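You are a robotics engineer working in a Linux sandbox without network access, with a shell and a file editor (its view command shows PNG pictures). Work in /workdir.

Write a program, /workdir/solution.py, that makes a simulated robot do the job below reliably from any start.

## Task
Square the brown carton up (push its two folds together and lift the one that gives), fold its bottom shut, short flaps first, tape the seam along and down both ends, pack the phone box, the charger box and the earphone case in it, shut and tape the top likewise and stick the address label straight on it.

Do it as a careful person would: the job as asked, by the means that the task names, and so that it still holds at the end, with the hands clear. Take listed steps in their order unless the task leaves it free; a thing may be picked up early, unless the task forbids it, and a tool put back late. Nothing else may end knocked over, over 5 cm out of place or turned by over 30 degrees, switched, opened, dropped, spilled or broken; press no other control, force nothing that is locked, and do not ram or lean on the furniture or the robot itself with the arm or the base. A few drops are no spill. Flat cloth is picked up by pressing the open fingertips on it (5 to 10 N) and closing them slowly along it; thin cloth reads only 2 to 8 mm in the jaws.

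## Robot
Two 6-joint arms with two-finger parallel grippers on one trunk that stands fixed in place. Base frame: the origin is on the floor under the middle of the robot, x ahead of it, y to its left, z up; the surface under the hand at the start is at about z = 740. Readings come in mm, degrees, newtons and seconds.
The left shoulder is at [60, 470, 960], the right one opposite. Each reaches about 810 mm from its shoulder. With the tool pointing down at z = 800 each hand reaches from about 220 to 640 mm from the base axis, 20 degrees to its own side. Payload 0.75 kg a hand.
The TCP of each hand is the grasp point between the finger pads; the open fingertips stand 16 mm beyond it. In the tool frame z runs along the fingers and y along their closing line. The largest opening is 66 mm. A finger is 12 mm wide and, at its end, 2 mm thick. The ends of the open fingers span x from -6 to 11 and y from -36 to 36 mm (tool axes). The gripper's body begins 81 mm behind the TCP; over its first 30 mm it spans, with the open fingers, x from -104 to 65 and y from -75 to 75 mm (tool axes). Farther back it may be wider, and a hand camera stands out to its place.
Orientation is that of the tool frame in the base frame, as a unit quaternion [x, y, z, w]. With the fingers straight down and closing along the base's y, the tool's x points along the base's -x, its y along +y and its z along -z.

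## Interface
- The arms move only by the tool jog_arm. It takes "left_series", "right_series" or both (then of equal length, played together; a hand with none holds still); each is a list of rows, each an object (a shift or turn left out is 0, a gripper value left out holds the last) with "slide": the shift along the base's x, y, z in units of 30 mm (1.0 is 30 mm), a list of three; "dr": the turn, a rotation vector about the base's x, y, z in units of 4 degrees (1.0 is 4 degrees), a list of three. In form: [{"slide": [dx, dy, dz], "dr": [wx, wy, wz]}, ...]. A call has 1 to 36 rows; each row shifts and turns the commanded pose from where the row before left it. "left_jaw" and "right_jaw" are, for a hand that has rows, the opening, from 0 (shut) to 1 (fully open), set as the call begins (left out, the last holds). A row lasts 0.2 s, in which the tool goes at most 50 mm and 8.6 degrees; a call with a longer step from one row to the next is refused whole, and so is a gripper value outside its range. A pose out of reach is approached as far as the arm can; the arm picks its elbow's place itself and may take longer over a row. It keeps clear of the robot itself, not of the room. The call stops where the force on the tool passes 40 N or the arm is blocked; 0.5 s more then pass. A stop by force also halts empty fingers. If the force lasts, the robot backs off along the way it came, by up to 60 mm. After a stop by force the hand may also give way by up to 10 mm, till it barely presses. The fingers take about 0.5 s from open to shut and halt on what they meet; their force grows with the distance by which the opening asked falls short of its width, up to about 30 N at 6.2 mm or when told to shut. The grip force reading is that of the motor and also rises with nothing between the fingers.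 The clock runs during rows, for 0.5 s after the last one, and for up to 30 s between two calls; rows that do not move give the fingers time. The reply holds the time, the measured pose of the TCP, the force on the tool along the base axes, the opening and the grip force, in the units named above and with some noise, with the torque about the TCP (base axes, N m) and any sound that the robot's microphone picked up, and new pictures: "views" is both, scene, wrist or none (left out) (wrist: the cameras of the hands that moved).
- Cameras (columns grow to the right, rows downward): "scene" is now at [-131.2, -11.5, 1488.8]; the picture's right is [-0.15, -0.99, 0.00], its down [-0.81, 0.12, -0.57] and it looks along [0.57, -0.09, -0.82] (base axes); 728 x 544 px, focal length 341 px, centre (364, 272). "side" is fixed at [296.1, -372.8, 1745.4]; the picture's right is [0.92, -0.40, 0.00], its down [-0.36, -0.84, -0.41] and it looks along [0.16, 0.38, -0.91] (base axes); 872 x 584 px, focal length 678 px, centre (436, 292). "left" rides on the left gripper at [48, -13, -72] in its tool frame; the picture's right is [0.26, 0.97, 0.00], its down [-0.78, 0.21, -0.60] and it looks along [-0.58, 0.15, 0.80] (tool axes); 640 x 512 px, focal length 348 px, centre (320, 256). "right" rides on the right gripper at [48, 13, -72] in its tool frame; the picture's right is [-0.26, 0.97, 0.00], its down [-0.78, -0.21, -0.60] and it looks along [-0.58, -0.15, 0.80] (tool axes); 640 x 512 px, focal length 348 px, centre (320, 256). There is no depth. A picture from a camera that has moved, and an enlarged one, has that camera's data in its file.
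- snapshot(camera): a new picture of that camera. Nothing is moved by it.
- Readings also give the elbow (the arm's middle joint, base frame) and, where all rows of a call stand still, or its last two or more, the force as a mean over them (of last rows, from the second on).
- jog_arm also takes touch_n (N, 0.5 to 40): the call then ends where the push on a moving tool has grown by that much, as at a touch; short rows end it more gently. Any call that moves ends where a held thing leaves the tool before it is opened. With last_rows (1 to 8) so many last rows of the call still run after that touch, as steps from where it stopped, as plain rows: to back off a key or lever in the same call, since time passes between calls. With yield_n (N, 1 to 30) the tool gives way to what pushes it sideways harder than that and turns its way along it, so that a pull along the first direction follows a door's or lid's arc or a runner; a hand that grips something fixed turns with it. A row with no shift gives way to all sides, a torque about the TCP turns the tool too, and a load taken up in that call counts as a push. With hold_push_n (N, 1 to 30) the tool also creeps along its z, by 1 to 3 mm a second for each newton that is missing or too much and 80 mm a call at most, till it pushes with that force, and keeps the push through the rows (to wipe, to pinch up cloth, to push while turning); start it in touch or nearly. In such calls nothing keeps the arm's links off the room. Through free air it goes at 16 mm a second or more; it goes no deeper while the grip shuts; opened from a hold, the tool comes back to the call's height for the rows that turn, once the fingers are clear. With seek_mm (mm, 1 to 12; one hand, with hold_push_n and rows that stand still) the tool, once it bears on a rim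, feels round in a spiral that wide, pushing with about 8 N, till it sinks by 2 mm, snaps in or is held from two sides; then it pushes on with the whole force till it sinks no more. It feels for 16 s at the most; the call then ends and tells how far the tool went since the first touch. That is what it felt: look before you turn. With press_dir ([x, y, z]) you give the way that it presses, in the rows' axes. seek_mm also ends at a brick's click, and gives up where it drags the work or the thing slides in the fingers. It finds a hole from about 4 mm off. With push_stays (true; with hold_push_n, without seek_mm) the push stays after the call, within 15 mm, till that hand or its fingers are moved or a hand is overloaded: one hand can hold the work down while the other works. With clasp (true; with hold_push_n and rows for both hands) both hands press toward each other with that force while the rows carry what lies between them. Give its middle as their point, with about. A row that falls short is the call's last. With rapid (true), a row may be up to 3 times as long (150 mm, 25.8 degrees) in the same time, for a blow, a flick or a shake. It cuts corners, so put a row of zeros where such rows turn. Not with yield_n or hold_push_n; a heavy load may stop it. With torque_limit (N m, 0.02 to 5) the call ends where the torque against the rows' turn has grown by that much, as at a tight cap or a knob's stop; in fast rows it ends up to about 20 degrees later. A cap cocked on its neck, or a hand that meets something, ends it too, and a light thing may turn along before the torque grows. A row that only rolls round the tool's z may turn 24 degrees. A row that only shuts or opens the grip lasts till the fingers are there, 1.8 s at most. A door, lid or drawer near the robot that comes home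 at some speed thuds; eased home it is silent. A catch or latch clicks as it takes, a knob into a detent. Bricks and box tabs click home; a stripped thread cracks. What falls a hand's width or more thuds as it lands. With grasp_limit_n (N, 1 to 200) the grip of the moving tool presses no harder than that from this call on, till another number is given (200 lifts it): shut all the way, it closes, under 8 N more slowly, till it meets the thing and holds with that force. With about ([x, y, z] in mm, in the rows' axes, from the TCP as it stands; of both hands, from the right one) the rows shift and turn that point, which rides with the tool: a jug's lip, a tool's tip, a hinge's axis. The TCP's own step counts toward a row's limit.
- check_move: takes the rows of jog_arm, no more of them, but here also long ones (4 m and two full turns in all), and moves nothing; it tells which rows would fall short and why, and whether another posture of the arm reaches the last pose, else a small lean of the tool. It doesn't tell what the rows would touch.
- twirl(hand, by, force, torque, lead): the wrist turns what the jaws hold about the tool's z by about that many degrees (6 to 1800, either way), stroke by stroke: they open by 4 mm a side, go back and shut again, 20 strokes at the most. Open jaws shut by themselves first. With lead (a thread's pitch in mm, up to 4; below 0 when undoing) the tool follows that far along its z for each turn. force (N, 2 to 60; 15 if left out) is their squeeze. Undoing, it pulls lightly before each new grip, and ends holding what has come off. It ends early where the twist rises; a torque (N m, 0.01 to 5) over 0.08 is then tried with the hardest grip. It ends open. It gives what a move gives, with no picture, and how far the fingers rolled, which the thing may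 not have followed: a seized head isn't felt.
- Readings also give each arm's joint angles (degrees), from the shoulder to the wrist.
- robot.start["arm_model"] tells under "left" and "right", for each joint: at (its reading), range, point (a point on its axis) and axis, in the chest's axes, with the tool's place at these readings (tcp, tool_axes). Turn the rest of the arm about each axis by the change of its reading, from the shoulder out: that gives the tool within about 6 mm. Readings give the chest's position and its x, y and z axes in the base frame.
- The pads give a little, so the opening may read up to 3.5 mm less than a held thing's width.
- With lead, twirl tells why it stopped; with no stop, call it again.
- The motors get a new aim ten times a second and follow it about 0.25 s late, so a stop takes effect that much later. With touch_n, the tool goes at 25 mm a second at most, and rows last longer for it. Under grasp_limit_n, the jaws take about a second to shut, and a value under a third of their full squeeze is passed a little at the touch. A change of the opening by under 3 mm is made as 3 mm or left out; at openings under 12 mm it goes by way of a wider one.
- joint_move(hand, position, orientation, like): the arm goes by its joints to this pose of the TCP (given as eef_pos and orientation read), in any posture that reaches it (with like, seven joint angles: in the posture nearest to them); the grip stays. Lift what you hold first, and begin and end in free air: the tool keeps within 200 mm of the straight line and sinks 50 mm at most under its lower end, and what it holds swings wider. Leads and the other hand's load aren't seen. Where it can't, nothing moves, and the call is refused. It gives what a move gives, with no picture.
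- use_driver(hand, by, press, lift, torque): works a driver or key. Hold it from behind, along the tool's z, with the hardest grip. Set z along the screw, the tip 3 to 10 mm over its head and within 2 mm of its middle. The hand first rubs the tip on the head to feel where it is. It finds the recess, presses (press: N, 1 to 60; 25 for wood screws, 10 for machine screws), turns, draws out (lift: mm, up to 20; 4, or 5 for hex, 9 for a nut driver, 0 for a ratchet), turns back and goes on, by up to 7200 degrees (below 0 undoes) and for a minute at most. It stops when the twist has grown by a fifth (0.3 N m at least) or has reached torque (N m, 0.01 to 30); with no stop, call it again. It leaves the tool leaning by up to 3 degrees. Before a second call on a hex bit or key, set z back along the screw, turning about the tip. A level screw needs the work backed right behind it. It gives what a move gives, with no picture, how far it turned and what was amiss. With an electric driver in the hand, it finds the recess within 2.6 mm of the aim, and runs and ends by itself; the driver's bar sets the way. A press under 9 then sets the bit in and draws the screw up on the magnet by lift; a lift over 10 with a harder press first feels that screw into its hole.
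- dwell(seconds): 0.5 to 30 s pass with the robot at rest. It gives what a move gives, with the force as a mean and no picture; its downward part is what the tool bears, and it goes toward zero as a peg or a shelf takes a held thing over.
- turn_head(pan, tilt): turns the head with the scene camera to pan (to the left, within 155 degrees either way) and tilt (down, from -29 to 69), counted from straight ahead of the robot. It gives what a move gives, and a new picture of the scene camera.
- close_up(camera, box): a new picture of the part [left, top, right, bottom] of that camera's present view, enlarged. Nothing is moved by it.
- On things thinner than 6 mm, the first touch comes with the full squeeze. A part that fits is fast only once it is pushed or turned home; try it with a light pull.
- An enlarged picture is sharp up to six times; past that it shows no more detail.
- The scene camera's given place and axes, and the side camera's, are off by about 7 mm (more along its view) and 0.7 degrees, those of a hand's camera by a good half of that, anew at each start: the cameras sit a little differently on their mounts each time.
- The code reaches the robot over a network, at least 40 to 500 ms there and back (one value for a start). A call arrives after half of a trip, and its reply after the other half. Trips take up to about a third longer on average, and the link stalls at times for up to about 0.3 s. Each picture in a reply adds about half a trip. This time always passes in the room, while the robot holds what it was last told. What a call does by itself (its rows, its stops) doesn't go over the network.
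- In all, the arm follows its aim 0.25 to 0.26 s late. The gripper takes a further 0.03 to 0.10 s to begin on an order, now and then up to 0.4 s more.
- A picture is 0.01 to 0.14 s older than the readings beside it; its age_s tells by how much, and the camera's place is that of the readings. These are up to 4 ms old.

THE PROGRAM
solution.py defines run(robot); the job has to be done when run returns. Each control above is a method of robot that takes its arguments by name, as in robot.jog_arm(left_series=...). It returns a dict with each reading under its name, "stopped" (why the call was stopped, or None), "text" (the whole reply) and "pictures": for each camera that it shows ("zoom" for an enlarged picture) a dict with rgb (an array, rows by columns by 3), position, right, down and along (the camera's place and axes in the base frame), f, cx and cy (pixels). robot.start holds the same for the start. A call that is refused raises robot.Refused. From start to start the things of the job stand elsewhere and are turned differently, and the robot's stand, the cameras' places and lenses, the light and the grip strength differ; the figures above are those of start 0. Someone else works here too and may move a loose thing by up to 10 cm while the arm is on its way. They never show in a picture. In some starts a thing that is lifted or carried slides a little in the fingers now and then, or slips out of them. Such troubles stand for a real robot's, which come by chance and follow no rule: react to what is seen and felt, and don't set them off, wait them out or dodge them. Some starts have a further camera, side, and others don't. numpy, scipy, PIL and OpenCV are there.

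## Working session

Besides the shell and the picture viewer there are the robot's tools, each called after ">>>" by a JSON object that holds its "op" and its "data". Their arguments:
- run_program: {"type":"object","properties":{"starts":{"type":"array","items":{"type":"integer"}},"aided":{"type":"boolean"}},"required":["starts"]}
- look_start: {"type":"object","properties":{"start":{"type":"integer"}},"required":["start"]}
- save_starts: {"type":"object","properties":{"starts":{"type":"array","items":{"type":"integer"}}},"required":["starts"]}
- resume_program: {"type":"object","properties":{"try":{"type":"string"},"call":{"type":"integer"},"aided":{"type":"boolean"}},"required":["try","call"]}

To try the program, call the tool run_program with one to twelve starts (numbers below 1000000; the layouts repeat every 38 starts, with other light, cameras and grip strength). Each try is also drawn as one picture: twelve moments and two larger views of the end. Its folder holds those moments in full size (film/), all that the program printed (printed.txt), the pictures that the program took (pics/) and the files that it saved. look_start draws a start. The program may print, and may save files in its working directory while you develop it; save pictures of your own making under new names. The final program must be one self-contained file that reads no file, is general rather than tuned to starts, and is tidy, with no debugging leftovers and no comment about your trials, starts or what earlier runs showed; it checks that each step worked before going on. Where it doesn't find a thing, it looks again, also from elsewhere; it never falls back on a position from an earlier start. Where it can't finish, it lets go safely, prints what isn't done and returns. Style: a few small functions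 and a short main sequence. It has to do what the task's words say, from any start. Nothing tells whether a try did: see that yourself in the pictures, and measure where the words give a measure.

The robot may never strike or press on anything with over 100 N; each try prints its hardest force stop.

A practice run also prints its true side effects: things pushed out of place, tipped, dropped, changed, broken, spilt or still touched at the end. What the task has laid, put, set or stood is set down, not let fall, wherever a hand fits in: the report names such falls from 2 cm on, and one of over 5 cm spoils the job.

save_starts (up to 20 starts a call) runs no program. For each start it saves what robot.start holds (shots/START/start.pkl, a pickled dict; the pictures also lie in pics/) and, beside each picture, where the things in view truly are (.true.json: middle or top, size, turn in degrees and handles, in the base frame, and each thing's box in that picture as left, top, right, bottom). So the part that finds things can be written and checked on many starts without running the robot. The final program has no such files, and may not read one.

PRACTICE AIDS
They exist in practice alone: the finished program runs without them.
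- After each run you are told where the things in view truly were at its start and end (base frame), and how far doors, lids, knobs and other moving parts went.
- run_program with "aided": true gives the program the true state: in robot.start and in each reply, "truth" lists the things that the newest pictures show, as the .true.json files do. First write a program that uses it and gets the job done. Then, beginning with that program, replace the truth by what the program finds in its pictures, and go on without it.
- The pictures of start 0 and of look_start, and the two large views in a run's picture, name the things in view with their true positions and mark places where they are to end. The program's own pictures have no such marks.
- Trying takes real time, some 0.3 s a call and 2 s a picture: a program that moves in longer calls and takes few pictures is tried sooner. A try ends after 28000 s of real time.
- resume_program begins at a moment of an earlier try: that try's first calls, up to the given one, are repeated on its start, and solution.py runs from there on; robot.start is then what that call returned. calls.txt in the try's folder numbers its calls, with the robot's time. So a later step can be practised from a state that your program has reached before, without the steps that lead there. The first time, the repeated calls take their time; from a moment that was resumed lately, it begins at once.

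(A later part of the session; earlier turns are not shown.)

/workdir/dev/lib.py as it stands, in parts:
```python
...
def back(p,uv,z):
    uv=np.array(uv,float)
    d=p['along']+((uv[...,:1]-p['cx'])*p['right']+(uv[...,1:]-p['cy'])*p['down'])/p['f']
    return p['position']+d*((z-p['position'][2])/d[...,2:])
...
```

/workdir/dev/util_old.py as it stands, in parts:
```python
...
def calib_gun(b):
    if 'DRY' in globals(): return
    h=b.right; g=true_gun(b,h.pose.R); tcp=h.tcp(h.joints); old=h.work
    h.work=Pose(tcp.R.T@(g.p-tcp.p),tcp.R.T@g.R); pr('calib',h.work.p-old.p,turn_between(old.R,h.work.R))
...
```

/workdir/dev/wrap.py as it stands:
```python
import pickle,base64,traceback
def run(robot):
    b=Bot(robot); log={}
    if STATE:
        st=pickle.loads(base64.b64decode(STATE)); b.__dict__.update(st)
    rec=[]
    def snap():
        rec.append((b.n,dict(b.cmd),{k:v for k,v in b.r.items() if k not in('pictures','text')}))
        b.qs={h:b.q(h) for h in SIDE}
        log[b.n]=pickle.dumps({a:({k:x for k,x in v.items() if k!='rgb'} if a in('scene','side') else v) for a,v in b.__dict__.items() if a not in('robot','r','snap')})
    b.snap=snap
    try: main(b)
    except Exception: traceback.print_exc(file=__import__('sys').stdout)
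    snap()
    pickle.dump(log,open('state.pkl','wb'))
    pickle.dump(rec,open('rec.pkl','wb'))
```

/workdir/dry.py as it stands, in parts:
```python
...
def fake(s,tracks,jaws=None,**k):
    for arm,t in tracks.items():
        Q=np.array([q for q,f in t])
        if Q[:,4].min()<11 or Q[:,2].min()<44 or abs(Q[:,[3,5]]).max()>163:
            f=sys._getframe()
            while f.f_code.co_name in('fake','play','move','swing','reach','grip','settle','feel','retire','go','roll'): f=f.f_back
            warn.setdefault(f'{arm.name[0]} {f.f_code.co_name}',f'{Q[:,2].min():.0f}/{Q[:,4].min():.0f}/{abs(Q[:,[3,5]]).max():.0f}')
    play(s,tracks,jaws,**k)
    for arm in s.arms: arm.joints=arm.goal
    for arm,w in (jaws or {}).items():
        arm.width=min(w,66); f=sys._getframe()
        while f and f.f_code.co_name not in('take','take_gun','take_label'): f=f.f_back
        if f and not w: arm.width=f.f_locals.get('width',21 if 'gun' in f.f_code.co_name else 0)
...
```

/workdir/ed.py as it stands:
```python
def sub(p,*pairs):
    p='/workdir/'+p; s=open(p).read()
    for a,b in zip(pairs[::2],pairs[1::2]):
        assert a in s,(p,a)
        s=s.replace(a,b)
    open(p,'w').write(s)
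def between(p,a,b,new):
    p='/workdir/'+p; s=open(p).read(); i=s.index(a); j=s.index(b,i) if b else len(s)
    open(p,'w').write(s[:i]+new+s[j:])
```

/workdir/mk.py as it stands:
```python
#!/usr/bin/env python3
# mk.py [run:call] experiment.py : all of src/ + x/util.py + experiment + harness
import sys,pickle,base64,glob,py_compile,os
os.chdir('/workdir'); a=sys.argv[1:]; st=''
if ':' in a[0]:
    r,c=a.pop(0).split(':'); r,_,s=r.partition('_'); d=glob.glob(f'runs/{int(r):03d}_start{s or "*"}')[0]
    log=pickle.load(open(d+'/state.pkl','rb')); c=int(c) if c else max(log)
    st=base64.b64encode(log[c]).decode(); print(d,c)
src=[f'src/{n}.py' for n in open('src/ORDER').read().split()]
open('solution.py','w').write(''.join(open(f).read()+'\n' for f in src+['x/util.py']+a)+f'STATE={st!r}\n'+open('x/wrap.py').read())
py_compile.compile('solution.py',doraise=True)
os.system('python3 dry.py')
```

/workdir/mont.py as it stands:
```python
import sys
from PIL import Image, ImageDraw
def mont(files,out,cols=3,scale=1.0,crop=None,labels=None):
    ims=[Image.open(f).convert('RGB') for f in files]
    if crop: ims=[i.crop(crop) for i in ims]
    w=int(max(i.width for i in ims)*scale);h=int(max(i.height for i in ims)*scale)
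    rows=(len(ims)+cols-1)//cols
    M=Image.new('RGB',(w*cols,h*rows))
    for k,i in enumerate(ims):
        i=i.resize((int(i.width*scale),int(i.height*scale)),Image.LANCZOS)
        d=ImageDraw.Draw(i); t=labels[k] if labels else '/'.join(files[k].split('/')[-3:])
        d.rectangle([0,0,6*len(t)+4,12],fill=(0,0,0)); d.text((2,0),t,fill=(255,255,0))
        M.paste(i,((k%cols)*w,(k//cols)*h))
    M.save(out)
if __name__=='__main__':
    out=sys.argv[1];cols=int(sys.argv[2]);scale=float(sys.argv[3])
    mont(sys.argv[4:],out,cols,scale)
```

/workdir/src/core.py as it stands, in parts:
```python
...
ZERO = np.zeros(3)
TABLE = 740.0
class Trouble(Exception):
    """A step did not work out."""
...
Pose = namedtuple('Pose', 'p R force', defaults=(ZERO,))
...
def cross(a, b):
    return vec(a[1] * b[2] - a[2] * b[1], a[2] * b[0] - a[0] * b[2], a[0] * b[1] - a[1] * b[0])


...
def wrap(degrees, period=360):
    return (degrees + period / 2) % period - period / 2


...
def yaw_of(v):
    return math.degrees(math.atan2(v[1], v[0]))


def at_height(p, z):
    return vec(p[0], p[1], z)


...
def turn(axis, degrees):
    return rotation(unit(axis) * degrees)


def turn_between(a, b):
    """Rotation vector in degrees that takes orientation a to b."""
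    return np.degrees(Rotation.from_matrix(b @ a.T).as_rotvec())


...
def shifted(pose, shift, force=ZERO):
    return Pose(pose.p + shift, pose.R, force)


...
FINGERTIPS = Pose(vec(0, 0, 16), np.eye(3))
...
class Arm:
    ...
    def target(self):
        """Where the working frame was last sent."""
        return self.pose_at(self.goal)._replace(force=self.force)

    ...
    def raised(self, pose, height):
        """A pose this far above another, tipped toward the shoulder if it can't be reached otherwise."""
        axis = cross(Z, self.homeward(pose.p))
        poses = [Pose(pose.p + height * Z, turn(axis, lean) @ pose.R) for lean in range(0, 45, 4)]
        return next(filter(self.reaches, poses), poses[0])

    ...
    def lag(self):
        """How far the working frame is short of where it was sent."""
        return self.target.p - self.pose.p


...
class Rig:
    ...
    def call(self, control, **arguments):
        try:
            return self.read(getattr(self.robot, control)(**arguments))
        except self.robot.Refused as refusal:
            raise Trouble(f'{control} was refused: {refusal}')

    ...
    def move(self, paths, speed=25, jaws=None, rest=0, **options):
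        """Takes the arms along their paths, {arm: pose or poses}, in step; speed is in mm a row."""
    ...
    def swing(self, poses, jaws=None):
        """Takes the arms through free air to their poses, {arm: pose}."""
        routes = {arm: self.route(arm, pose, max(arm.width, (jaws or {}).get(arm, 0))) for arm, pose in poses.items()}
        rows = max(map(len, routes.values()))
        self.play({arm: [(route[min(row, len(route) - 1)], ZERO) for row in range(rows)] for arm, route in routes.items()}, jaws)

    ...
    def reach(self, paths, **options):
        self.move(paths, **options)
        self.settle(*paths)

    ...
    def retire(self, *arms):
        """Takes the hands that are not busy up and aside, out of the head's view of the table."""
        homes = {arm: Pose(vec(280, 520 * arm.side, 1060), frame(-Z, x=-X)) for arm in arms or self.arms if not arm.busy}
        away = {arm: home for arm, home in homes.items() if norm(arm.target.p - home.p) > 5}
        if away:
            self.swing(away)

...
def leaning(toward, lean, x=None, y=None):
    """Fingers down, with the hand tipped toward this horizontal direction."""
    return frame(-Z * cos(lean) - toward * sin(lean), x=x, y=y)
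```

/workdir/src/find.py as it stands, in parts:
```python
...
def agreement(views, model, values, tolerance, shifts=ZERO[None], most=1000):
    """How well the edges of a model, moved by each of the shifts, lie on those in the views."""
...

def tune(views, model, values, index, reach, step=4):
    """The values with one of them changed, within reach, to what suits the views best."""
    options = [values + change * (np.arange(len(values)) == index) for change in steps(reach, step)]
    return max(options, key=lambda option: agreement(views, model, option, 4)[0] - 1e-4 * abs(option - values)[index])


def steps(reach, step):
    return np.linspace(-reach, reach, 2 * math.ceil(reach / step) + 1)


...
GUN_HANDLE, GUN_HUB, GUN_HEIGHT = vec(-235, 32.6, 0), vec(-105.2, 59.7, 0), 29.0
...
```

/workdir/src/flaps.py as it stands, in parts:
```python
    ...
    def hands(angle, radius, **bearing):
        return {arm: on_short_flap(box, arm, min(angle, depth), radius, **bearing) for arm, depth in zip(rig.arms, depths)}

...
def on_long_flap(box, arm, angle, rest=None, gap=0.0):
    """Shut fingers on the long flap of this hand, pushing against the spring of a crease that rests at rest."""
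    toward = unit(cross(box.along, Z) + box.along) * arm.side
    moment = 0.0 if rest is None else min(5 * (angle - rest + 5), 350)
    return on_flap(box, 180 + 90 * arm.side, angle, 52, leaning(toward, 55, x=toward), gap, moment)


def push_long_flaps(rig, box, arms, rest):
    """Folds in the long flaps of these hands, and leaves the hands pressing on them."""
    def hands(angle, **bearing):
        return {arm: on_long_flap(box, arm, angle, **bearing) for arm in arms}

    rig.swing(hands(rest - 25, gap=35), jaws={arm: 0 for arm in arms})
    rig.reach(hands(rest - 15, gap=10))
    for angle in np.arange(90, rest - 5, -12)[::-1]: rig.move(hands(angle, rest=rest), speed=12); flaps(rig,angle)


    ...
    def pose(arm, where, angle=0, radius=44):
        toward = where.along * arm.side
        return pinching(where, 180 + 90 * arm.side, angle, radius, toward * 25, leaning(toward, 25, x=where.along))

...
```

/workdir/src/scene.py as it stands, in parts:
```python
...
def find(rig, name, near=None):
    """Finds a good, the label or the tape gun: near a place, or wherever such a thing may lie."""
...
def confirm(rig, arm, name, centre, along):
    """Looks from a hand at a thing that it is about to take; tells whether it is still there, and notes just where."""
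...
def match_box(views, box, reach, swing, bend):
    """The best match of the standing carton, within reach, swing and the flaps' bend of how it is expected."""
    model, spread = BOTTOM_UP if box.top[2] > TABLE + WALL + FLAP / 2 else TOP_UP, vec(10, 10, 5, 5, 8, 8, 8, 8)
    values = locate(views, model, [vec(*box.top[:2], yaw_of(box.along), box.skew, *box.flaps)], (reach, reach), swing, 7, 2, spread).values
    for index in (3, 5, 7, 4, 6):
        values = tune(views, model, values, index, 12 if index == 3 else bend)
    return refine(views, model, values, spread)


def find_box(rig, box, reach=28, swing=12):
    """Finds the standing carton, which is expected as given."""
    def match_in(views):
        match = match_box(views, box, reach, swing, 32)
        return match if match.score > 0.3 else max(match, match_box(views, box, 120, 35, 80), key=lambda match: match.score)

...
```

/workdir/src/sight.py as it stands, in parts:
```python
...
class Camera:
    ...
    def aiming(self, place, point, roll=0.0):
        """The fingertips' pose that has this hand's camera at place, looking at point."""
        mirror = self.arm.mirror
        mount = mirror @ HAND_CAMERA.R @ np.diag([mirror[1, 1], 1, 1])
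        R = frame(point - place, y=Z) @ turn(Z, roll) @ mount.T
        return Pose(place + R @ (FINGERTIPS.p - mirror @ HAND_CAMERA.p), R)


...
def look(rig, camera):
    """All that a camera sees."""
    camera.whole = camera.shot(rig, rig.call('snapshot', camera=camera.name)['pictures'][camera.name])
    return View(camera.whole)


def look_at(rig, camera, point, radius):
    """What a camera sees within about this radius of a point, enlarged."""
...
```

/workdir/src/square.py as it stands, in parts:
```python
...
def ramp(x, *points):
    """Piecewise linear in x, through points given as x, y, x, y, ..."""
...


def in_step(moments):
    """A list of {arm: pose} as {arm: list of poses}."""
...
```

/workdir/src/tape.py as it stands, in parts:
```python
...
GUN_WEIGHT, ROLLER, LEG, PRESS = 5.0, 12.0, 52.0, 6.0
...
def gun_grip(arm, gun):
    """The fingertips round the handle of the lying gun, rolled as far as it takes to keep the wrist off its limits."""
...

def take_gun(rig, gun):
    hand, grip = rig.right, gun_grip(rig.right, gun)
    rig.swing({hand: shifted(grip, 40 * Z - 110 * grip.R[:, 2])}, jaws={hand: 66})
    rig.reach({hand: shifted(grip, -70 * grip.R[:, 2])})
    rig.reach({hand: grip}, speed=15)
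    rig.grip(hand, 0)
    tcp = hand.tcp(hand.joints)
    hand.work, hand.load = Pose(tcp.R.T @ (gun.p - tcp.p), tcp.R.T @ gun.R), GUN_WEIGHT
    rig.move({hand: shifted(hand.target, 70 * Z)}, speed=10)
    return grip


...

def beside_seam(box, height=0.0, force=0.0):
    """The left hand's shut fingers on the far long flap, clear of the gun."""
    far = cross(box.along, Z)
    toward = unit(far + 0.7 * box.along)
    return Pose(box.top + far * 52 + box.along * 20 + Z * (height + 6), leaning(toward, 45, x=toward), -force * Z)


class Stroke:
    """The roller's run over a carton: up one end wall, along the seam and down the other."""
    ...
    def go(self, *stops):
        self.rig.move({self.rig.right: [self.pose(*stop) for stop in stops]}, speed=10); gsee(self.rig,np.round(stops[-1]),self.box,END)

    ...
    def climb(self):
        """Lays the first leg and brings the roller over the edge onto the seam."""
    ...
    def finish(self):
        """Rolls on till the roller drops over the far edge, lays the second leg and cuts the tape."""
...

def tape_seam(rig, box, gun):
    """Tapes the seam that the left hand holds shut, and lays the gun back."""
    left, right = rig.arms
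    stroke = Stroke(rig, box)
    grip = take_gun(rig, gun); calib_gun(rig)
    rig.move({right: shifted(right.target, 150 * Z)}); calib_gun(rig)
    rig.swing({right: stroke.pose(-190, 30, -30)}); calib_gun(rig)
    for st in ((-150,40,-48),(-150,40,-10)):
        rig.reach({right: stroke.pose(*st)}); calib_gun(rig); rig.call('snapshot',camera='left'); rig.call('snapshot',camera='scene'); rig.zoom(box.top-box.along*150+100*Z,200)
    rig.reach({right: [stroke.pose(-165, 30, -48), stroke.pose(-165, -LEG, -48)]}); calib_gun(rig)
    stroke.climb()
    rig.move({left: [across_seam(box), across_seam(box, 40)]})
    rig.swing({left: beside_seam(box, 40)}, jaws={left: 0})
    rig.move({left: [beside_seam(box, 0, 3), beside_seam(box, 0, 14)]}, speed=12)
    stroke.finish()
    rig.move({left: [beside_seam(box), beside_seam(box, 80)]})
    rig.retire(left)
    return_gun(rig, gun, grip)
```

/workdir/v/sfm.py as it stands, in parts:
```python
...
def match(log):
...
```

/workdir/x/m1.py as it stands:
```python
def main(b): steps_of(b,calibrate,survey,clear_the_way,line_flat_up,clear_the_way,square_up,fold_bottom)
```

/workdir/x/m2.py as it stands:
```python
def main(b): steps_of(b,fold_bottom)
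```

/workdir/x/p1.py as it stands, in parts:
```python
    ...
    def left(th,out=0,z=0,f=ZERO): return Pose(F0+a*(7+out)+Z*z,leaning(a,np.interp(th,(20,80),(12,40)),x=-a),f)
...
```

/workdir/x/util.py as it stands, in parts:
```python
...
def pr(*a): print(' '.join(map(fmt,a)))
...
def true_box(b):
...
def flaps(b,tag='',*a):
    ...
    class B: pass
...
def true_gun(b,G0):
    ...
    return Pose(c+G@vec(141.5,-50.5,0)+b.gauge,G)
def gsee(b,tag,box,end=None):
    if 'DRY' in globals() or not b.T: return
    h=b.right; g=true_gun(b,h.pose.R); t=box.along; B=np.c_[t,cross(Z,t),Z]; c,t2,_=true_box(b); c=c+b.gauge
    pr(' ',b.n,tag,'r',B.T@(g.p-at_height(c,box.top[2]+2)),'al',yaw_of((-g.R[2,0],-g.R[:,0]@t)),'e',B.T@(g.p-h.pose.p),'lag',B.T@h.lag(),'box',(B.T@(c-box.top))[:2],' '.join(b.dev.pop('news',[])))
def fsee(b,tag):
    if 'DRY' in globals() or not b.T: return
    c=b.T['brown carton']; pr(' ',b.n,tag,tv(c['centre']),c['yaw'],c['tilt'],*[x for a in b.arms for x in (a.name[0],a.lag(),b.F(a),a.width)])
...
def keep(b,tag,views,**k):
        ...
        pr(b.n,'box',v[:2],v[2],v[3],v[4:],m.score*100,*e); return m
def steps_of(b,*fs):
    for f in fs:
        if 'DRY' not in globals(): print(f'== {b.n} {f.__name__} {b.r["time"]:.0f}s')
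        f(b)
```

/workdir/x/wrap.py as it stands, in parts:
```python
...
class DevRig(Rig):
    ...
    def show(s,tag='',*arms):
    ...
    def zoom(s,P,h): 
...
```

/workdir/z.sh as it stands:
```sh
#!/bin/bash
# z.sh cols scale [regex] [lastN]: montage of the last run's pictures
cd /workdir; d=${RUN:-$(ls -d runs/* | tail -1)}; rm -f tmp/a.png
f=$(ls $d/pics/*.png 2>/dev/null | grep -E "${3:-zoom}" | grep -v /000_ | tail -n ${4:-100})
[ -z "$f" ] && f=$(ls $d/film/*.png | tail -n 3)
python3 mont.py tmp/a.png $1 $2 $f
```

```bash
cd /workdir && python3 - <<'E'
from ed import *
sub('src/flaps.py',"min(5 * (angle - rest + 5), 350)","min(10 * (angle - rest), 320)",
"180 + 90 * arm.side, angle, 52, leaning(toward, 55","180 + 90 * arm.side, angle, ramp(angle, 30, 52, 54, 63, 70, 63, 90, 54), leaning(toward, 55",
"""    for angle in np.arange(90, rest - 5, -12)[::-1]: rig.move(hands(angle, rest=rest), speed=12); flaps(rig,angle)""",
"""    for angles in np.array_split(np.arange(90, rest, -12)[::-1], 3): rig.move(in_step([hands(angle, rest=rest) for angle in angles]), speed=12); flaps(rig,angles[-1])""")
sub('src/scene.py',"""        return match if match.score > 0.3 else max(match, match_box(views, box, 120, 35, 80), key=lambda match: match.score)""",
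"""        return match if match.score > 0.3 else max(match, match_box(views, box, 120, 35, 80), key=lambda match: match.score)""",
"""        values = tune(views, model, values, index, 12 if index == 3 else bend)""",
"""        options = values[3] + steps(12, 4) if index == 3 else np.clip(values[index] + steps(bend, 4), -45, 104)
        values = tune(views, model, values, index, options)""")
between('src/find.py','def tune','def steps','''def tune(views, model, values, index, options):
    """The values with one of them changed to the option that suits the views best."""
    options = [np.where(np.arange(len(values)) == index, option, values) for option in options]
    return max(options, key=lambda option: agreement(views, model, option, 4)[0] - 1e-4 * abs(option - values)[index])


''')
between('src/tape.py','def take_gun','def beside_seam','''def take_gun(rig):
    """Picks the tape gun up; gives how it lay, and the grip."""
    hand = rig.right
    for _ in range(4):
        gun = rig.scene.gun
        rig.swing({hand: hand.raised(shifted(gun_grip(hand, gun), 110 * X), 170)}, jaws={hand: 66})
        if confirm(rig, hand, 'tape gun', gun.p + gun.R @ GUN_HUB, gun.R[:, 0]):
            gun, grip = rig.scene.gun, gun_grip(hand, rig.scene.gun)
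            rig.swing({hand: shifted(grip, 30 * Z - 80 * grip.R[:, 2])})
            rig.reach({hand: shifted(grip, -50 * grip.R[:, 2])})
            rig.reach({hand: grip}, speed=15)
            rig.grip(hand, 0); rig.show('gripped',hand)
            if abs(hand.width - 21) < 6:
                tcp = hand.tcp(hand.joints)
                hand.work, hand.load, rig.scene.gun = Pose(tcp.R.T @ (gun.p - tcp.p), tcp.R.T @ gun.R), GUN_WEIGHT, None
                rig.move({hand: shifted(hand.target, 70 * Z)}, speed=10)
                rig.move({hand: shifted(hand.target, 150 * Z)})
                return gun, grip
            let_go_of_gun(rig, grip)
        find(rig, 'tape gun', gun.p + gun.R @ GUN_HUB)
    raise Trouble('the tape gun cannot be picked up')


def let_go_of_gun(rig, grip):
    rig.grip(rig.right, 66)
    rig.move({rig.right: [shifted(grip, -70 * grip.R[:, 2]), shifted(grip, 80 * Z - 110 * grip.R[:, 2])]})


def return_gun(rig, gun, grip):
    hand = rig.right
    rig.swing({hand: shifted(gun, 230 * Z)})
    hand.work = FINGERTIPS
    rig.reach({hand: shifted(grip, 45 * Z)})
    rig.move({hand: grip}, speed=8)
    hand.load, rig.scene.gun = 0.0, gun
    rig.move({hand: grip}, rest=2)
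    let_go_of_gun(rig, grip)


def sight_gun(rig):
    """Looks how the gun sits in the hand."""
    hand = rig.right
    views = [look_at(rig, rig.head, hand.pose.p + hand.pose.R @ GUN_HUB, 190), look(rig, rig.left.camera)]
    calib_gun(rig, views)


''')
between('src/tape.py','def tape_seam',None,'''def tape_seam(rig):
    """Tapes the seam that the left hand holds shut, and lays the gun back."""
    (left, right), box = rig.arms, rig.scene.box
    stroke = Stroke(rig, box)
    gun, grip = take_gun(rig)
    rig.swing({right: stroke.pose(-190, 40, -30)})
    for st in ((-150,45,-10),(-165,30,-48)):
        rig.reach({right: stroke.pose(*st)})
        sight_gun(rig)
    rig.reach({right: [stroke.pose(-165, 30, -48), stroke.pose(-165, -LEG, -48)]})
    stroke.climb()
    rig.move({left: [left.target._replace(force=ZERO), shifted(left.target, 40 * Z)]})
    rig.swing({left: beside_seam(box, 40)}, jaws={left: 0})
    rig.move({left: [beside_seam(box, 0, 3), beside_seam(box, 0, 14)]}, speed=12)
    stroke.finish()
    rig.move({left: [beside_seam(box), beside_seam(box, 80)]})
    rig.retire(left)
    return_gun(rig, gun, grip)
    if min(find_box(rig, box).flaps[1::2]) < 80:
        raise Trouble('the tape does not hold')
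''')
sub('src/tape.py',',self.box,END)',',self.box)')
sub('x/util.py',"def gsee(","""def calib_gun(b,views):
    if 'DRY' in globals(): return
    h=b.right; g=true_gun(b,h.pose.R); c,t,_=true_box(b); R=turn(Z,wrap(yaw_of(b.scene.box.along)-yaw_of(t))); g=Pose(at_height(b.scene.box.top,TABLE)+R@(g.p-b.gauge-c),R@g.R)
    keep(b,'gun',views,args=(h.pose,g,h.tcp(h.joints))); tcp=h.tcp(h.joints); old=h.work
    h.work=Pose(tcp.R.T@(g.p-tcp.p),tcp.R.T@g.R); pr('calib',old.R.T@(h.work.p-old.p),old.R.T@turn_between(old.R,h.work.R))
def gsee(""",
"c,t2,_=true_box(b); c=c+b.gauge\n","c,t2,_=true_box(b); b.gauge=b.dev.setdefault(round(box.top[2]),at_height(box.top-c,0)); c=c+b.gauge; g=true_gun(b,h.pose.R)\n",
"f.f_back","f.f_back") if 0 else None
sub('x/util.py',"def gsee(","""def calib_gun(b,views):
    if 'DRY' in globals(): return
    h=b.right; g=true_gun(b,h.pose.R); c,t,_=true_box(b); R=turn(Z,wrap(yaw_of(b.scene.box.along)-yaw_of(t))); g=Pose(at_height(b.scene.box.top,TABLE)+R@(g.p-b.gauge-c),R@g.R)
    keep(b,'gun',views,args=(h.pose,g,h.tcp(h.joints))); tcp=h.tcp(h.joints); old=h.work
    h.work=Pose(tcp.R.T@(g.p-tcp.p),tcp.R.T@g.R); pr('calib',old.R.T@(h.work.p-old.p),old.R.T@turn_between(old.R,h.work.R))
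def gsee(""")
between('x/util.py','def gsee(','def fsee','''def gsee(b,tag,box,end=None):
    if 'DRY' in globals() or not b.T: return
    h=b.right; g=true_gun(b,h.pose.R); c,t,w=true_box(b); B=np.c_[t,w,Z]; c=c+b.gauge; c0=b.dev.setdefault(round(box.top[2]),c)
    pr(' ',b.n,tag,'r',B.T@(g.p-at_height(c,box.top[2]+2)),'al',yaw_of((-g.R[2,0],-g.R[:,0]@t)),'lag',B.T@h.lag(),'box',(B.T@(c-c0))[:2],' '.join(b.dev.pop('news',[])))
''')
E
echo "def main(b): steps_of(b,tape_seam)" > x/m2.py
echo "def main(b): steps_of(b,calibrate,survey,clear_the_way,line_flat_up,clear_the_way,square_up,fold_bottom,tape_seam)" > x/m1.py
./mk.py x/m1.py && ./dry.py 0 19 8; ./mk.py 110: x/m2.py >/dev/null
```

```text
dry 25 ok 204
dry 0 ok 202
dry 19 ok 189 (l push_short_flaps 44/58/10)
dry 8 ok 215
```

>>> {"op": "resume_program", "data": {"try": "110_start0", "call": 210, "aided": true}}

```text
start 0: the program ran to its end; ended at 588 s after 66 calls; force stops 0; side effects: post carton front bottom is still touched; post gun is still touched; picture: runs/111_start0/film.png
truly, at the start (base frame, mm): phone box middle [328.0, 123.0, 757.0], turned -90.0 degrees; brown carton inside top [450.0, -99.0, 818.0], turned -128.0 degrees; charger box middle [413.0, 190.0, 757.0], turned -1.0 degrees; earphone case middle [442.0, 81.0, 752.0], turned -47.0 degrees; address label middle [587.0, 176.0, 815.0], turned -54.0 degrees; brown carton back bottom flap middle [323.0, -190.0, 751.0], turned to 0.0 degrees (shut 90.0, open 0.0); brown carton back wall middle [391.0, -243.0, 751.0], turned to 178.0 degrees (shut 90.0, open 0.0); brown carton front bottom flap middle [415.0, -72.0, 742.0], turned to 0.0 degrees (shut 90.0, open 0.0); brown carton left bottom flap middle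 [440.0, -47.0, 748.0], turned to 0.0 degrees (shut 90.0, open 0.0); brown carton left wall middle [505.0, -98.0, 748.0], turned to 2.0 degrees (shut 90.0, open 0.0); brown carton back top flap middle [459.0, -296.0, 751.0], turned to 0.0 degrees (shut 90.0, open 0.0); brown carton front top flap middle [551.0, -178.0, 742.0], turned to 0.0 degrees (shut 90.0, open 0.0); brown carton left top flap middle [570.0, -148.0, 748.0], turned to 0.0 degrees (shut 90.0, open 0.0); yellow test lead middle [325.0, 386.0, 743.0]; label feeder middle [608.0, 192.0, 777.0], turned -54.0 degrees; white test lead middle [430.0, 389.0, 742.0]
truly, at the end (base frame, mm): brown carton middle [414.0, -43.0, 864.0], turned 138.0 degrees; phone box middle [300.0, 153.0, 757.0], turned -90.0 degrees; brown carton inside top [363.0, -100.0, 906.0], turned 138.0 degrees; charger box middle [413.0, 190.0, 757.0], turned -1.0 degrees; earphone case middle [442.0, 81.0, 752.0], turned -47.0 degrees; address label middle [587.0, 176.0, 815.0], turned -54.0 degrees; brown carton front bottom flap middle [389.0, -71.0, 912.0], turned to 90.3 degrees (shut 90.0, open 0.0); brown carton right bottom flap middle [304.0, -50.0, 905.0], turned to 95.2 degrees (shut 90.0, open 0.0); blue tape gun middle [244.0, -2.0, 1005.0], turned -46.0 degrees; brown carton back bottom flap middle [332.0, -125.0, 912.0], turned to 90.4 degrees (shut 90.0, open 0.0); brown carton left bottom flap middle [416.0, -146.0, 907.0], turned to 91.6 degrees (shut 90.0, open 0.0); brown carton right wall middle [277.0, -24.0, 864.0], turned to 87.5 degrees (shut 90.0, open 0.0); brown carton front top flap middle [414.0, -43.0, 778.0], turned to -1.0 degrees (shut 90.0, open 0.0); brown carton back wall middle [307.0, -153.0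, 864.0], turned to 92.5 degrees (shut 90.0, open 0.0); brown carton left wall middle [444.0, -173.0, 864.0], turned to 87.5 degrees (shut 90.0, open 0.0); brown carton right top flap middle [277.0, -23.0, 782.0], turned to 0.0 degrees (shut 90.0, open 0.0)
truly, parts that move: brown carton back bottom flap turns from 90 (shut) to 0 (open) degrees: 0 at the start, -9 to 90.5 on the way, 90.4 at the end; brown carton back wall turns from 90 (shut) to 0 (open) degrees: 178 at the start, 91.3 to 178 on the way, 92.5 at the end; brown carton front bottom flap turns from 90 (shut) to 0 (open) degrees: 0 at the start, -1.5 to 90.4 on the way, 90.3 at the end; brown carton left bottom flap turns from 90 (shut) to 0 (open) degrees: 0 at the start, 0 to 150.7 on the way, 91.6 at the end; brown carton left wall turns from 90 (shut) to 0 (open) degrees: 2 at the start, 2 to 88.7 on the way, 87.5 at the end; brown carton back top flap turns from 90 (shut) to 0 (open) degrees: 0 at the start, -0.4 to 2.4 on the way, 2.2 at the end; brown carton front top flap turns from 90 (shut) to 0 (open) degrees: 0 at the start, -1 to 1.7 on the way, -1 at the end; brown carton left top flap turns from 90 (shut) to 0 (open) degrees: 0 at the start, 0 to 0 on the way, 0 at the end
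== 210 tape_seam 498s
212 confirm tape r True [-18 -4 -2] 46
  220 gripped r [483 -500 752] lag [-1 3 1] [-3 2 2] 22
calib [-6 -4 -55] [-2 17 0]
calib [1 -2 -2] [1 0 0]
  243 [-125 -52 -48 6] r [-128 -1 -54] al -47 lag [-1 1 -4] box [0 0] 
  244 [-125 -8 -45 6] r [-128 2 -14] al -43 lag [-2 -2 -3] box [0 0] rip
  245 [-98 19 -20 1] r [-98 -5 22] al -19 lag [-5 3 -7] box [0 0] 
  246 [-95 12 -12 1 6] r [-98 1 11] al -11 lag [1 -1 0] box [0 0] 
  247 [-70 12 -3 1 6] r [-73 2 11] al -2 lag [1 -2 1] box [0 0] 
  248 [-45 12 6 1 6] r [-43 0 11] al 5 lag [-3 -1 1] box [0 0] 
  249 [-20 12 9 1 6] r [-21 0 11] al 9 lag [0 2 1] box [0 0] 
  250 [5 12 13 1 6] r [2 -1 12] al 13 lag [1 1 1] box [0 0] snap, rip
  254 [30 12 18 1 6] r [27 3 12] al 18 lag [2 1 2] box [-1 1] rip
  255 [55 12 27 1 6] r [55 2 12] al 27 lag [2 1 2] box [-1 1] rip
  256 [80 12 35 1 6] r [80 3 11] al 35 lag [-1 1 2] box [-1 1] rip
  257 [95 12 40 1 6] r [97 3 11] al 40 lag [-3 2 1] box [-1 1] rip
  258 [101 12 42 1 6] r [101 4 11] al 42 lag [-2 2 1] box [-1 1] 
  259 [107 12 42 1 6] r [104 4 11] al 42 lag [0 1 1] box [-1 1] 
  260 [113 12 42 1 6] r [110 3 11] al 42 lag [1 1 2] box [-1 1] 
  261 [119 12 42 1 6] r [126 5 0] al 40 lag [-7 -1 12] box [-1 1] 
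  262 [131 -20 58] r [128 0 -15] al 58 lag [4 2 -6] box [-1 1] 
  265 settled r [133 0 -24] al 58 lag [-2 4 4] box [-1 1] 
  266 [128 -22 58 -3 1] r [126 6 -31] al 58 lag [4 -2 8] box [-1 1] 
  267 [128 -24 58 -6 2] r [126 5 -35] al 57 lag [7 -2 6] box [-1 1] 
  268 [121 -40 58 -6 2] r [127 2 -59] al 55 lag [5 -2 8] box [-1 1] rip
  269 [121 -64 58 -6 2] r [126 3 -87] al 54 lag [7 -4 10] box [-1 1] 
  270 [121 -64 48 -6] r [126 0 -76] al 45 lag [9 0 -1] box [-1 1] 
  271 [121 -64 44 -6] r [126 9 -70] al 42 lag [9 2 -5] box [-1 1] 
  272 [121 -64 40 -6] r [131 8 -69] al 37 lag [5 2 -5] box [-1 1] 
  273 [121 -64 36 -6] r [136 11 -68] al 33 lag [1 3 -5] box [-1 1] 
  274 [121 -64 32 -6] r [140 11 -65] al 29 lag [-2 3 -7] box [-1 1] 
  275 [121 -64 28 -6] r [145 12 -62] al 24 lag [-6 3 -8] box [-1 1] 
  276 [121 -64 24 -6] r [150 10 -59] al 20 lag [-9 2 -10] box [-1 1] 
FAIL 276 Trouble('the right hand cannot reach [251.   1. 981.]') solve:190 < move:310 < go:1598 < finish:1638 < tape_seam:1655 < main:1879
  276 end l [388 -55 920] lag [-2 -2 -2] [-4 4 25] 0 r [271 -16 857] lag [6 -7 -10] [-7 16 4] 23
```

```bash
cd /workdir && grep -h "r \[" runs/090_start25/printed.txt | cut -c1-150 | awk '{$1=$1};1' | sed -E 's/ax \[[^]]*\] //; s/ e \[[^]]*\]//' | head -40; ./z.sh 2 0.8 . 4
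```

```text
185 [166 70 30] r [175 0 64] al 25 lag [-3 4 -1] box [-2 4] snap
```

View /workdir/tmp/a.png

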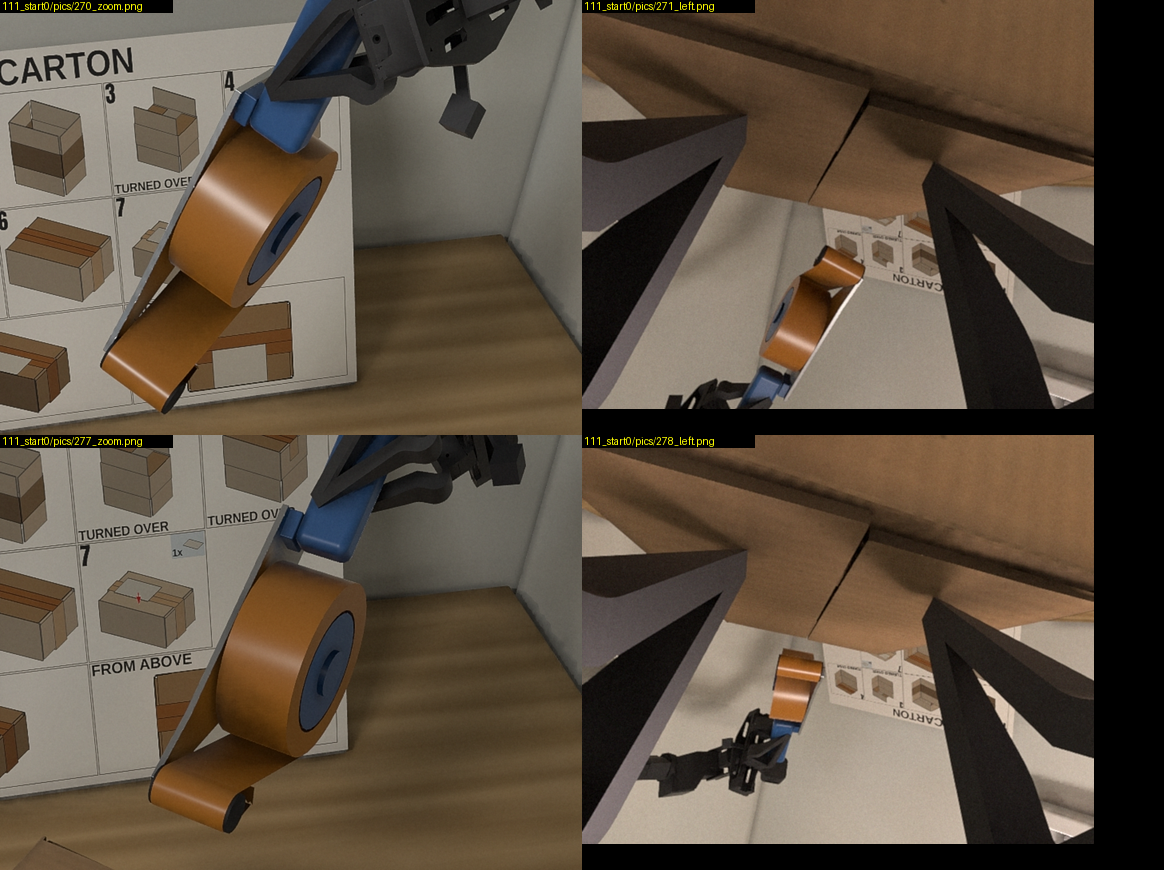

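View /workdir/runs/111_start0/film.png

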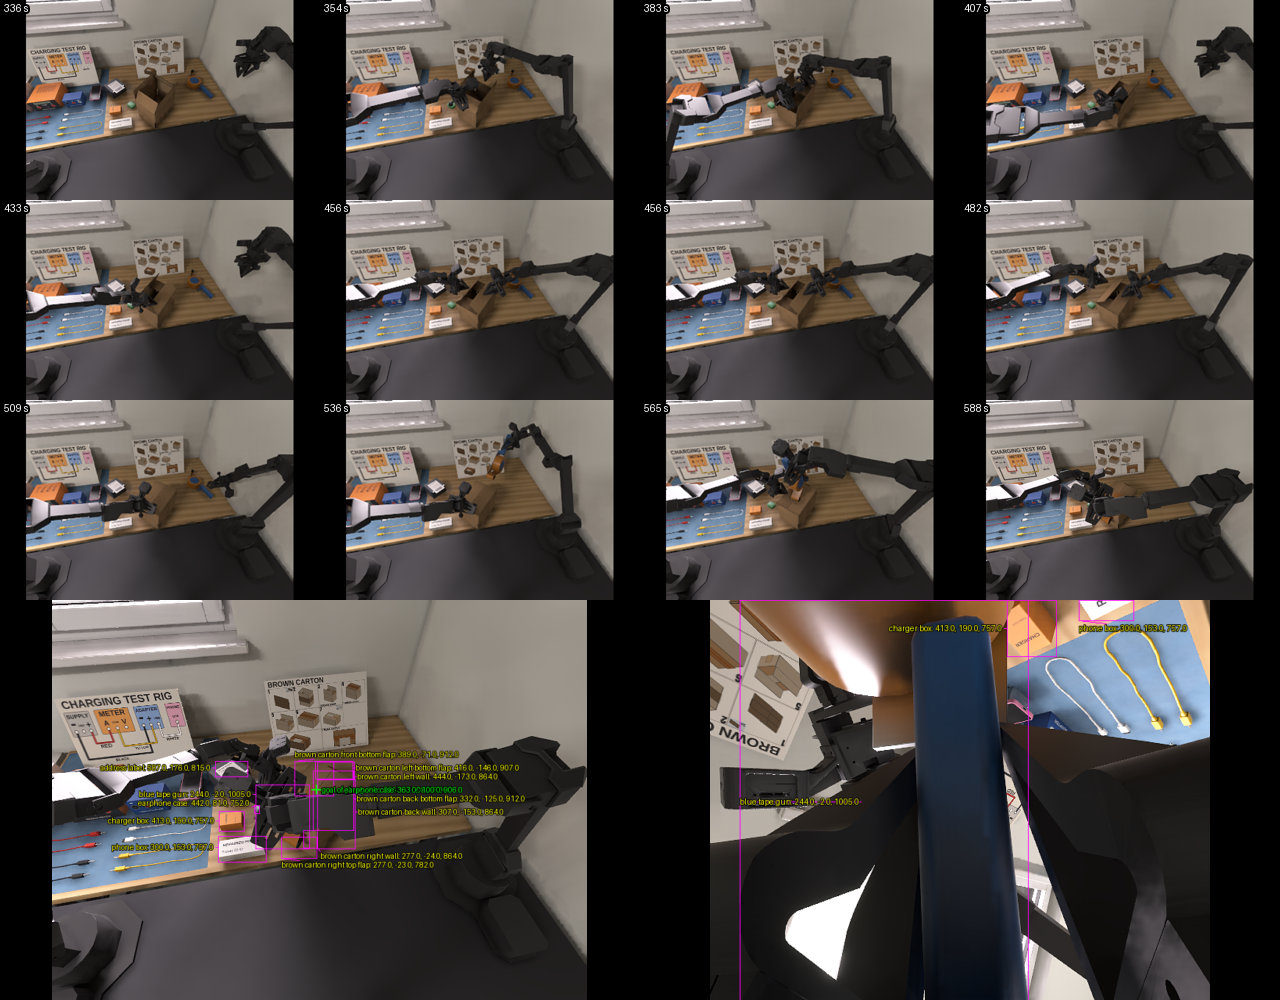

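```bash
cd /workdir && for r in 089 099; do echo $r; grep -h " r \[" runs/${r}_start25/printed.txt | sed -E 's/ax \[[^]]*\] //; s/ e \[[^]]*\]//; s/ box \[[^]]*\]//; s/ lag \[[^]]*\]//' | cut -c1-90 | grep -v "^$" | awk 'NR<=10 || NR>=14' | paste - - ; done
cat > x/m3.py <<'E'
def main(b):
    L,R=b.arms; box=b.scene.box; s=Stroke(b,box)
    s.go((150,-52,30),(150,20,30),(150,60,15)); b.swing({R:s.pose(-190,140,-30)}); b.move({L:shifted(L.target,80*Z)}); b.retire(L)
    b.zoom(box.top-20*Z,150); b.swing({L:L.camera.aiming(box.top+box.along*260+60*Z+cross(box.along,Z)*60,box.top+box.along*100-30*Z)},jaws={L:66}); look(b,L.camera)
E
./mk.py 111: x/m3.py | tail -1
```

```text
089
157 [-125 -52 -48 6] r [-127 -5 -48] al -48 rip	158 [-125 -8 -45 6] r [-128 -5 -7] al -44 rip
159 [-98 19 -20 1] r [-99 -5 22] al -19 	160 [-95 12 -12 1 6] r [-101 -1 11] al -11 rip
161 [-70 12 -3 1 6] r [-72 -1 11] al -2 rip	162 [-45 12 6 1 6] r [-50 2 12] al 7 rip
163 [-20 12 9 1 6] r [-34 -3 11] al 12 rip	164 [5 12 13 1 6] r [-6 0 11] al 14 rip
168 [30 12 18 1 6] r [19 1 12] al 20 rip rip	169 [55 12 27 1 6] r [50 2 11] al 27 rip
173 [107 12 42 1 6] r [97 2 12] al 43 	174 [113 12 42 1 6] r [106 2 11] al 42 
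175 [119 12 42 1 6] r [122 5 3] al 41 	176 [139 -20 58] r [130 -6 -8] al 59 
178 settled r [127 -2 -16] al 60 	179 [136 -22 58 -3 1] r [123 1 -19] al 60 
180 [136 -24 58 -6 2] r [123 0 -27] al 59 rip	181 [131 -40 58 -6 2] r [123 3 -48] al 56 rip
182 [131 -64 58 -6 2] r [123 3 -70] al 56 	183 [131 -64 48 -6] r [124 2 -70] al 46 
184 [131 -64 44 -6] r [123 2 -69] al 42 snap	185 [131 -64 40 -6] r [124 3 -63] al 39 
186 [131 -64 36 -6] r [130 3 -62] al 34 	187 [131 -64 32 -6] r [132 4 -59] al 30 
188 [131 -64 28 -6] r [135 4 -57] al 26 	189 [131 -64 24 -6] r [139 4 -54] al 22 
099
395 [-125 -52 -48 6] r [-127 3 -52] al -48 rip	396 [-125 -8 -45 6] r [-127 4 -10] al -44 snap, rip
397 [-98 19 -20 1] r [-99 -1 20] al -20 rip	398 [-95 12 -12 1 6] r [-97 3 11] al -12 
399 [-70 12 -3 1 6] r [-72 2 11] al -3 rip	400 [-45 12 6 1 6] r [-53 6 11] al 6 rip
401 [-20 12 9 1 6] r [-39 -1 12] al 11 rip	402 [5 12 13 1 6] r [-17 3 11] al 15 rip
406 [30 12 18 1 6] r [11 7 12] al 20 rip	407 [55 12 27 1 6] r [36 8 12] al 29 rip
411 [107 12 42 1 6] r [91 4 11] al 43 rip	412 [113 12 42 1 6] r [95 6 13] al 44 
413 [119 12 42 1 6] r [104 5 11] al 43 	414 [125 12 42 1 6] r [110 4 11] al 43 
415 [131 12 42 1 6] r [123 8 3] al 42 	416 [143 -20 58] r [128 -2 -8] al 60 
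419 settled r [131 4 -17] al 59 	420 [140 -22 58 -3 1] r [126 5 -22] al 58 
421 [140 -24 58 -6 2] r [125 6 -29] al 58 rip	422 [135 -40 58 -6 2] r [125 8 -47] al 57 rip
423 [135 -64 58 -6 2] r [125 8 -70] al 57 snap, rip	424 [135 -64 48 -6] r [125 4 -67] al 47 
425 [170 70 30] r [169 4 64] al 25 snap	
runs/111_start0 276
```

>>> {"op": "resume_program", "data": {"try": "111_start0", "call": 276, "aided": true}}

```text
start 0: the program ran to its end; ended at 592 s after 1 calls; force stops 0; side effects: post carton front bottom is still touched; post gun is still touched; picture: runs/112_start0/film.png
truly, at the start (base frame, mm): phone box middle [328.0, 123.0, 757.0], turned -90.0 degrees; brown carton inside top [450.0, -99.0, 818.0], turned -128.0 degrees; charger box middle [413.0, 190.0, 757.0], turned -1.0 degrees; earphone case middle [442.0, 81.0, 752.0], turned -47.0 degrees; address label middle [587.0, 176.0, 815.0], turned -54.0 degrees; brown carton back bottom flap middle [323.0, -190.0, 751.0], turned to 0.0 degrees (shut 90.0, open 0.0); brown carton back wall middle [391.0, -243.0, 751.0], turned to 178.0 degrees (shut 90.0, open 0.0); brown carton front bottom flap middle [415.0, -72.0, 742.0], turned to 0.0 degrees (shut 90.0, open 0.0); brown carton left bottom flap middle [440.0, -47.0, 748.0], turned to 0.0 degrees (shut 90.0, open 0.0); brown carton left wall middle [505.0, -98.0, 748.0], turned to 2.0 degrees (shut 90.0, open 0.0); brown carton back top flap middle [459.0, -296.0, 751.0], turned to 0.0 degrees (shut 90.0, open 0.0); brown carton front top flap middle [551.0, -178.0, 742.0], turned to 0.0 degrees (shut 90.0, open 0.0); brown carton left top flap middle [570.0, -148.0, 748.0], turned to 0.0 degrees (shut 90.0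, open 0.0); yellow test lead middle [325.0, 386.0, 743.0]; label feeder middle [608.0, 192.0, 777.0], turned -54.0 degrees; white test lead middle [430.0, 389.0, 742.0]
truly, at the end (base frame, mm): brown carton middle [414.0, -43.0, 864.0], turned 138.0 degrees; phone box middle [300.0, 153.0, 757.0], turned -90.0 degrees; brown carton inside top [363.0, -100.0, 906.0], turned 138.0 degrees; charger box middle [413.0, 190.0, 757.0], turned -1.0 degrees; earphone case middle [442.0, 81.0, 752.0], turned -47.0 degrees; address label middle [587.0, 176.0, 815.0], turned -54.0 degrees; brown carton front bottom flap middle [389.0, -72.0, 912.0], turned to 90.4 degrees (shut 90.0, open 0.0); brown carton right bottom flap middle [304.0, -50.0, 905.0], turned to 95.2 degrees (shut 90.0, open 0.0); blue tape gun middle [260.0, -5.0, 1116.0], turned -42.0 degrees; brown carton back bottom flap middle [332.0, -125.0, 912.0], turned to 90.4 degrees (shut 90.0, open 0.0); brown carton left bottom flap middle [416.0, -146.0, 907.0], turned to 91.6 degrees (shut 90.0, open 0.0); brown carton right wall middle [277.0, -24.0, 864.0], turned to 87.5 degrees (shut 90.0, open 0.0); brown carton back wall middle [307.0, -153.0, 864.0], turned to 92.5 degrees (shut 90.0, open 0.0); brown carton left wall middle [444.0, -173.0, 864.0], turned to 87.5 degrees (shut 90.0, open 0.0); brown carton right top flap middle [277.0, -24.0, 782.0], turned to 0.0 degrees (shut 90.0, open 0.0); brown carton back top flap middle [308.0, -152.0, 778.0], turned to 2.6 degrees (shut 90.0, open 0.0)
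truly, parts that move: brown carton back bottom flap turns from 90 (shut) to 0 (open) degrees: 0 at the start, 0 to 90.5 on the way, 90.4 at the end; brown carton back wall turns from 90 (shut) to 0 (open) degrees: 178 at the start, 92.5 to 178 on the way, 92.5 at the end; brown carton front bottom flap turns from 90 (shut) to 0 (open) degrees: 0 at the start, 0 to 90.4 on the way, 90.4 at the end; brown carton left bottom flap turns from 90 (shut) to 0 (open) degrees: 0 at the start, 0 to 91.6 on the way, 91.6 at the end; brown carton left wall turns from 90 (shut) to 0 (open) degrees: 2 at the start, 2 to 87.5 on the way, 87.5 at the end; brown carton back top flap turns from 90 (shut) to 0 (open) degrees: 0 at the start, 0 to 2.6 on the way, 2.6 at the end; brown carton front top flap turns from 90 (shut) to 0 (open) degrees: 0 at the start, 0 to 0 on the way, 0 at the end; brown carton left top flap turns from 90 (shut) to 0 (open) degrees: 0 at the start, 0 to 0 on the way, 0 at the end
TEXT 277 heard: snap
  277 [150 60 15] r [156 -2 52] al 12 lag [3 2 7] box [-1 1] snap
FAIL 277 Trouble('the right hand cannot reach [ 502. -239. 1054.]') solve:190 < route:319 < swing:334 < main:1881
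  277 end l [388 -55 920] lag [-2 -2 -2] [-4 5 26] 0 r [260 -4 966] lag [-3 0 7] [2 13 1] 22
```

```bash
cd /workdir && cat > x/m3.py <<'E'
def main(b):
    L,R=b.arms; box=b.scene.box; s=Stroke(b,box)
    b.move({R:[s.pose(50,70,10),s.pose(-200,50,-30)]}); b.swing({R:s.pose(-260,40,-30)}); b.move({L:shifted(L.target,80*Z)}); b.retire(L)
    b.zoom(box.top-20*Z,150); b.call('close_up',camera='side',box=[380,80,680,300])
E
./mk.py 112: x/m3.py | tail -1
```

```text
runs/112_start0 277
```

>>> {"op": "resume_program", "data": {"try": "112_start0", "call": 277, "aided": true}}

```text
start 0: the program ran to its end; ended at 596 s after 1 calls; force stops 0; side effects: post carton front bottom is still touched; post gun is still touched; picture: runs/113_start0/film.png
truly, at the start (base frame, mm): phone box middle [328.0, 123.0, 757.0], turned -90.0 degrees; brown carton inside top [450.0, -99.0, 818.0], turned -128.0 degrees; charger box middle [413.0, 190.0, 757.0], turned -1.0 degrees; earphone case middle [442.0, 81.0, 752.0], turned -47.0 degrees; address label middle [587.0, 176.0, 815.0], turned -54.0 degrees; brown carton back bottom flap middle [323.0, -190.0, 751.0], turned to 0.0 degrees (shut 90.0, open 0.0); brown carton back wall middle [391.0, -243.0, 751.0], turned to 178.0 degrees (shut 90.0, open 0.0); brown carton front bottom flap middle [415.0, -72.0, 742.0], turned to 0.0 degrees (shut 90.0, open 0.0); brown carton left bottom flap middle [440.0, -47.0, 748.0], turned to 0.0 degrees (shut 90.0, open 0.0); brown carton left wall middle [505.0, -98.0, 748.0], turned to 2.0 degrees (shut 90.0, open 0.0); brown carton back top flap middle [459.0, -296.0, 751.0], turned to 0.0 degrees (shut 90.0, open 0.0); brown carton front top flap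 middle [551.0, -178.0, 742.0], turned to 0.0 degrees (shut 90.0, open 0.0); brown carton left top flap middle [570.0, -148.0, 748.0], turned to 0.0 degrees (shut 90.0, open 0.0); yellow test lead middle [325.0, 386.0, 743.0]; label feeder middle [608.0, 192.0, 777.0], turned -54.0 degrees; white test lead middle [430.0, 389.0, 742.0]
truly, at the end (base frame, mm): brown carton middle [414.0, -43.0, 864.0], turned 138.0 degrees; phone box middle [300.0, 153.0, 757.0], turned -90.0 degrees; brown carton inside top [363.0, -100.0, 906.0], turned 138.0 degrees; charger box middle [413.0, 190.0, 757.0], turned -1.0 degrees; earphone case middle [442.0, 81.0, 752.0], turned -47.0 degrees; address label middle [587.0, 176.0, 815.0], turned -54.0 degrees; brown carton front bottom flap middle [389.0, -72.0, 912.0], turned to 90.3 degrees (shut 90.0, open 0.0); brown carton right bottom flap middle [304.0, -50.0, 905.0], turned to 95.2 degrees (shut 90.0, open 0.0); blue tape gun middle [593.0, -308.0, 1045.0], turned 139.0 degrees; brown carton back bottom flap middle [332.0, -125.0, 912.0], turned to 90.4 degrees (shut 90.0, open 0.0); brown carton left bottom flap middle [416.0, -146.0, 907.0], turned to 91.5 degrees (shut 90.0, open 0.0); brown carton right wall middle [277.0, -24.0, 864.0], turned to 87.4 degrees (shut 90.0, open 0.0); brown carton front top flap middle [414.0, -43.0, 778.0], turned to -1.1 degrees (shut 90.0, open 0.0); brown carton back wall middle [307.0, -153.0, 864.0], turned to 92.6 degrees (shut 90.0, open 0.0); brown carton left wall middle [444.0, -173.0, 864.0], turned to 87.4 degrees (shut 90.0, open 0.0); brown carton right top flap middle [277.0, -24.0, 782.0], turned to 0.0 degrees (shut 90.0, open 0.0)
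truly, parts that move: brown carton back bottom flap turns from 90 (shut) to 0 (open) degrees: 0 at the start, 0 to 90.4 on the way, 90.4 at the end; brown carton back wall turns from 90 (shut) to 0 (open) degrees: 178 at the start, 92.5 to 178 on the way, 92.6 at the end; brown carton front bottom flap turns from 90 (shut) to 0 (open) degrees: 0 at the start, 0 to 90.4 on the way, 90.3 at the end; brown carton left bottom flap turns from 90 (shut) to 0 (open) degrees: 0 at the start, 0 to 91.6 on the way, 91.5 at the end; brown carton left wall turns from 90 (shut) to 0 (open) degrees: 2 at the start, 2 to 87.5 on the way, 87.4 at the end; brown carton back top flap turns from 90 (shut) to 0 (open) degrees: 0 at the start, 0 to 0 on the way, 0 at the end; brown carton front top flap turns from 90 (shut) to 0 (open) degrees: 0 at the start, -1.1 to 0 on the way, -1.1 at the end; brown carton left top flap turns from 90 (shut) to 0 (open) degrees: 0 at the start, 0 to 0 on the way, 0 at the end
TEXT 0 heard: snap
FAIL 278 Trouble('the right hand cannot reach [ 553. -288.  954.]') solve:190 < route:319 < swing:334 < main:1881
  278 end l [388 -55 920] lag [-2 -2 -2] [-5 5 26] 0 r [513 -247 960] lag [-4 1 3] [-14 -1 -10] 22
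```

```bash
cd /workdir && ./z.sh 2 0.8 zoom 2
```

```text
(no output)
```

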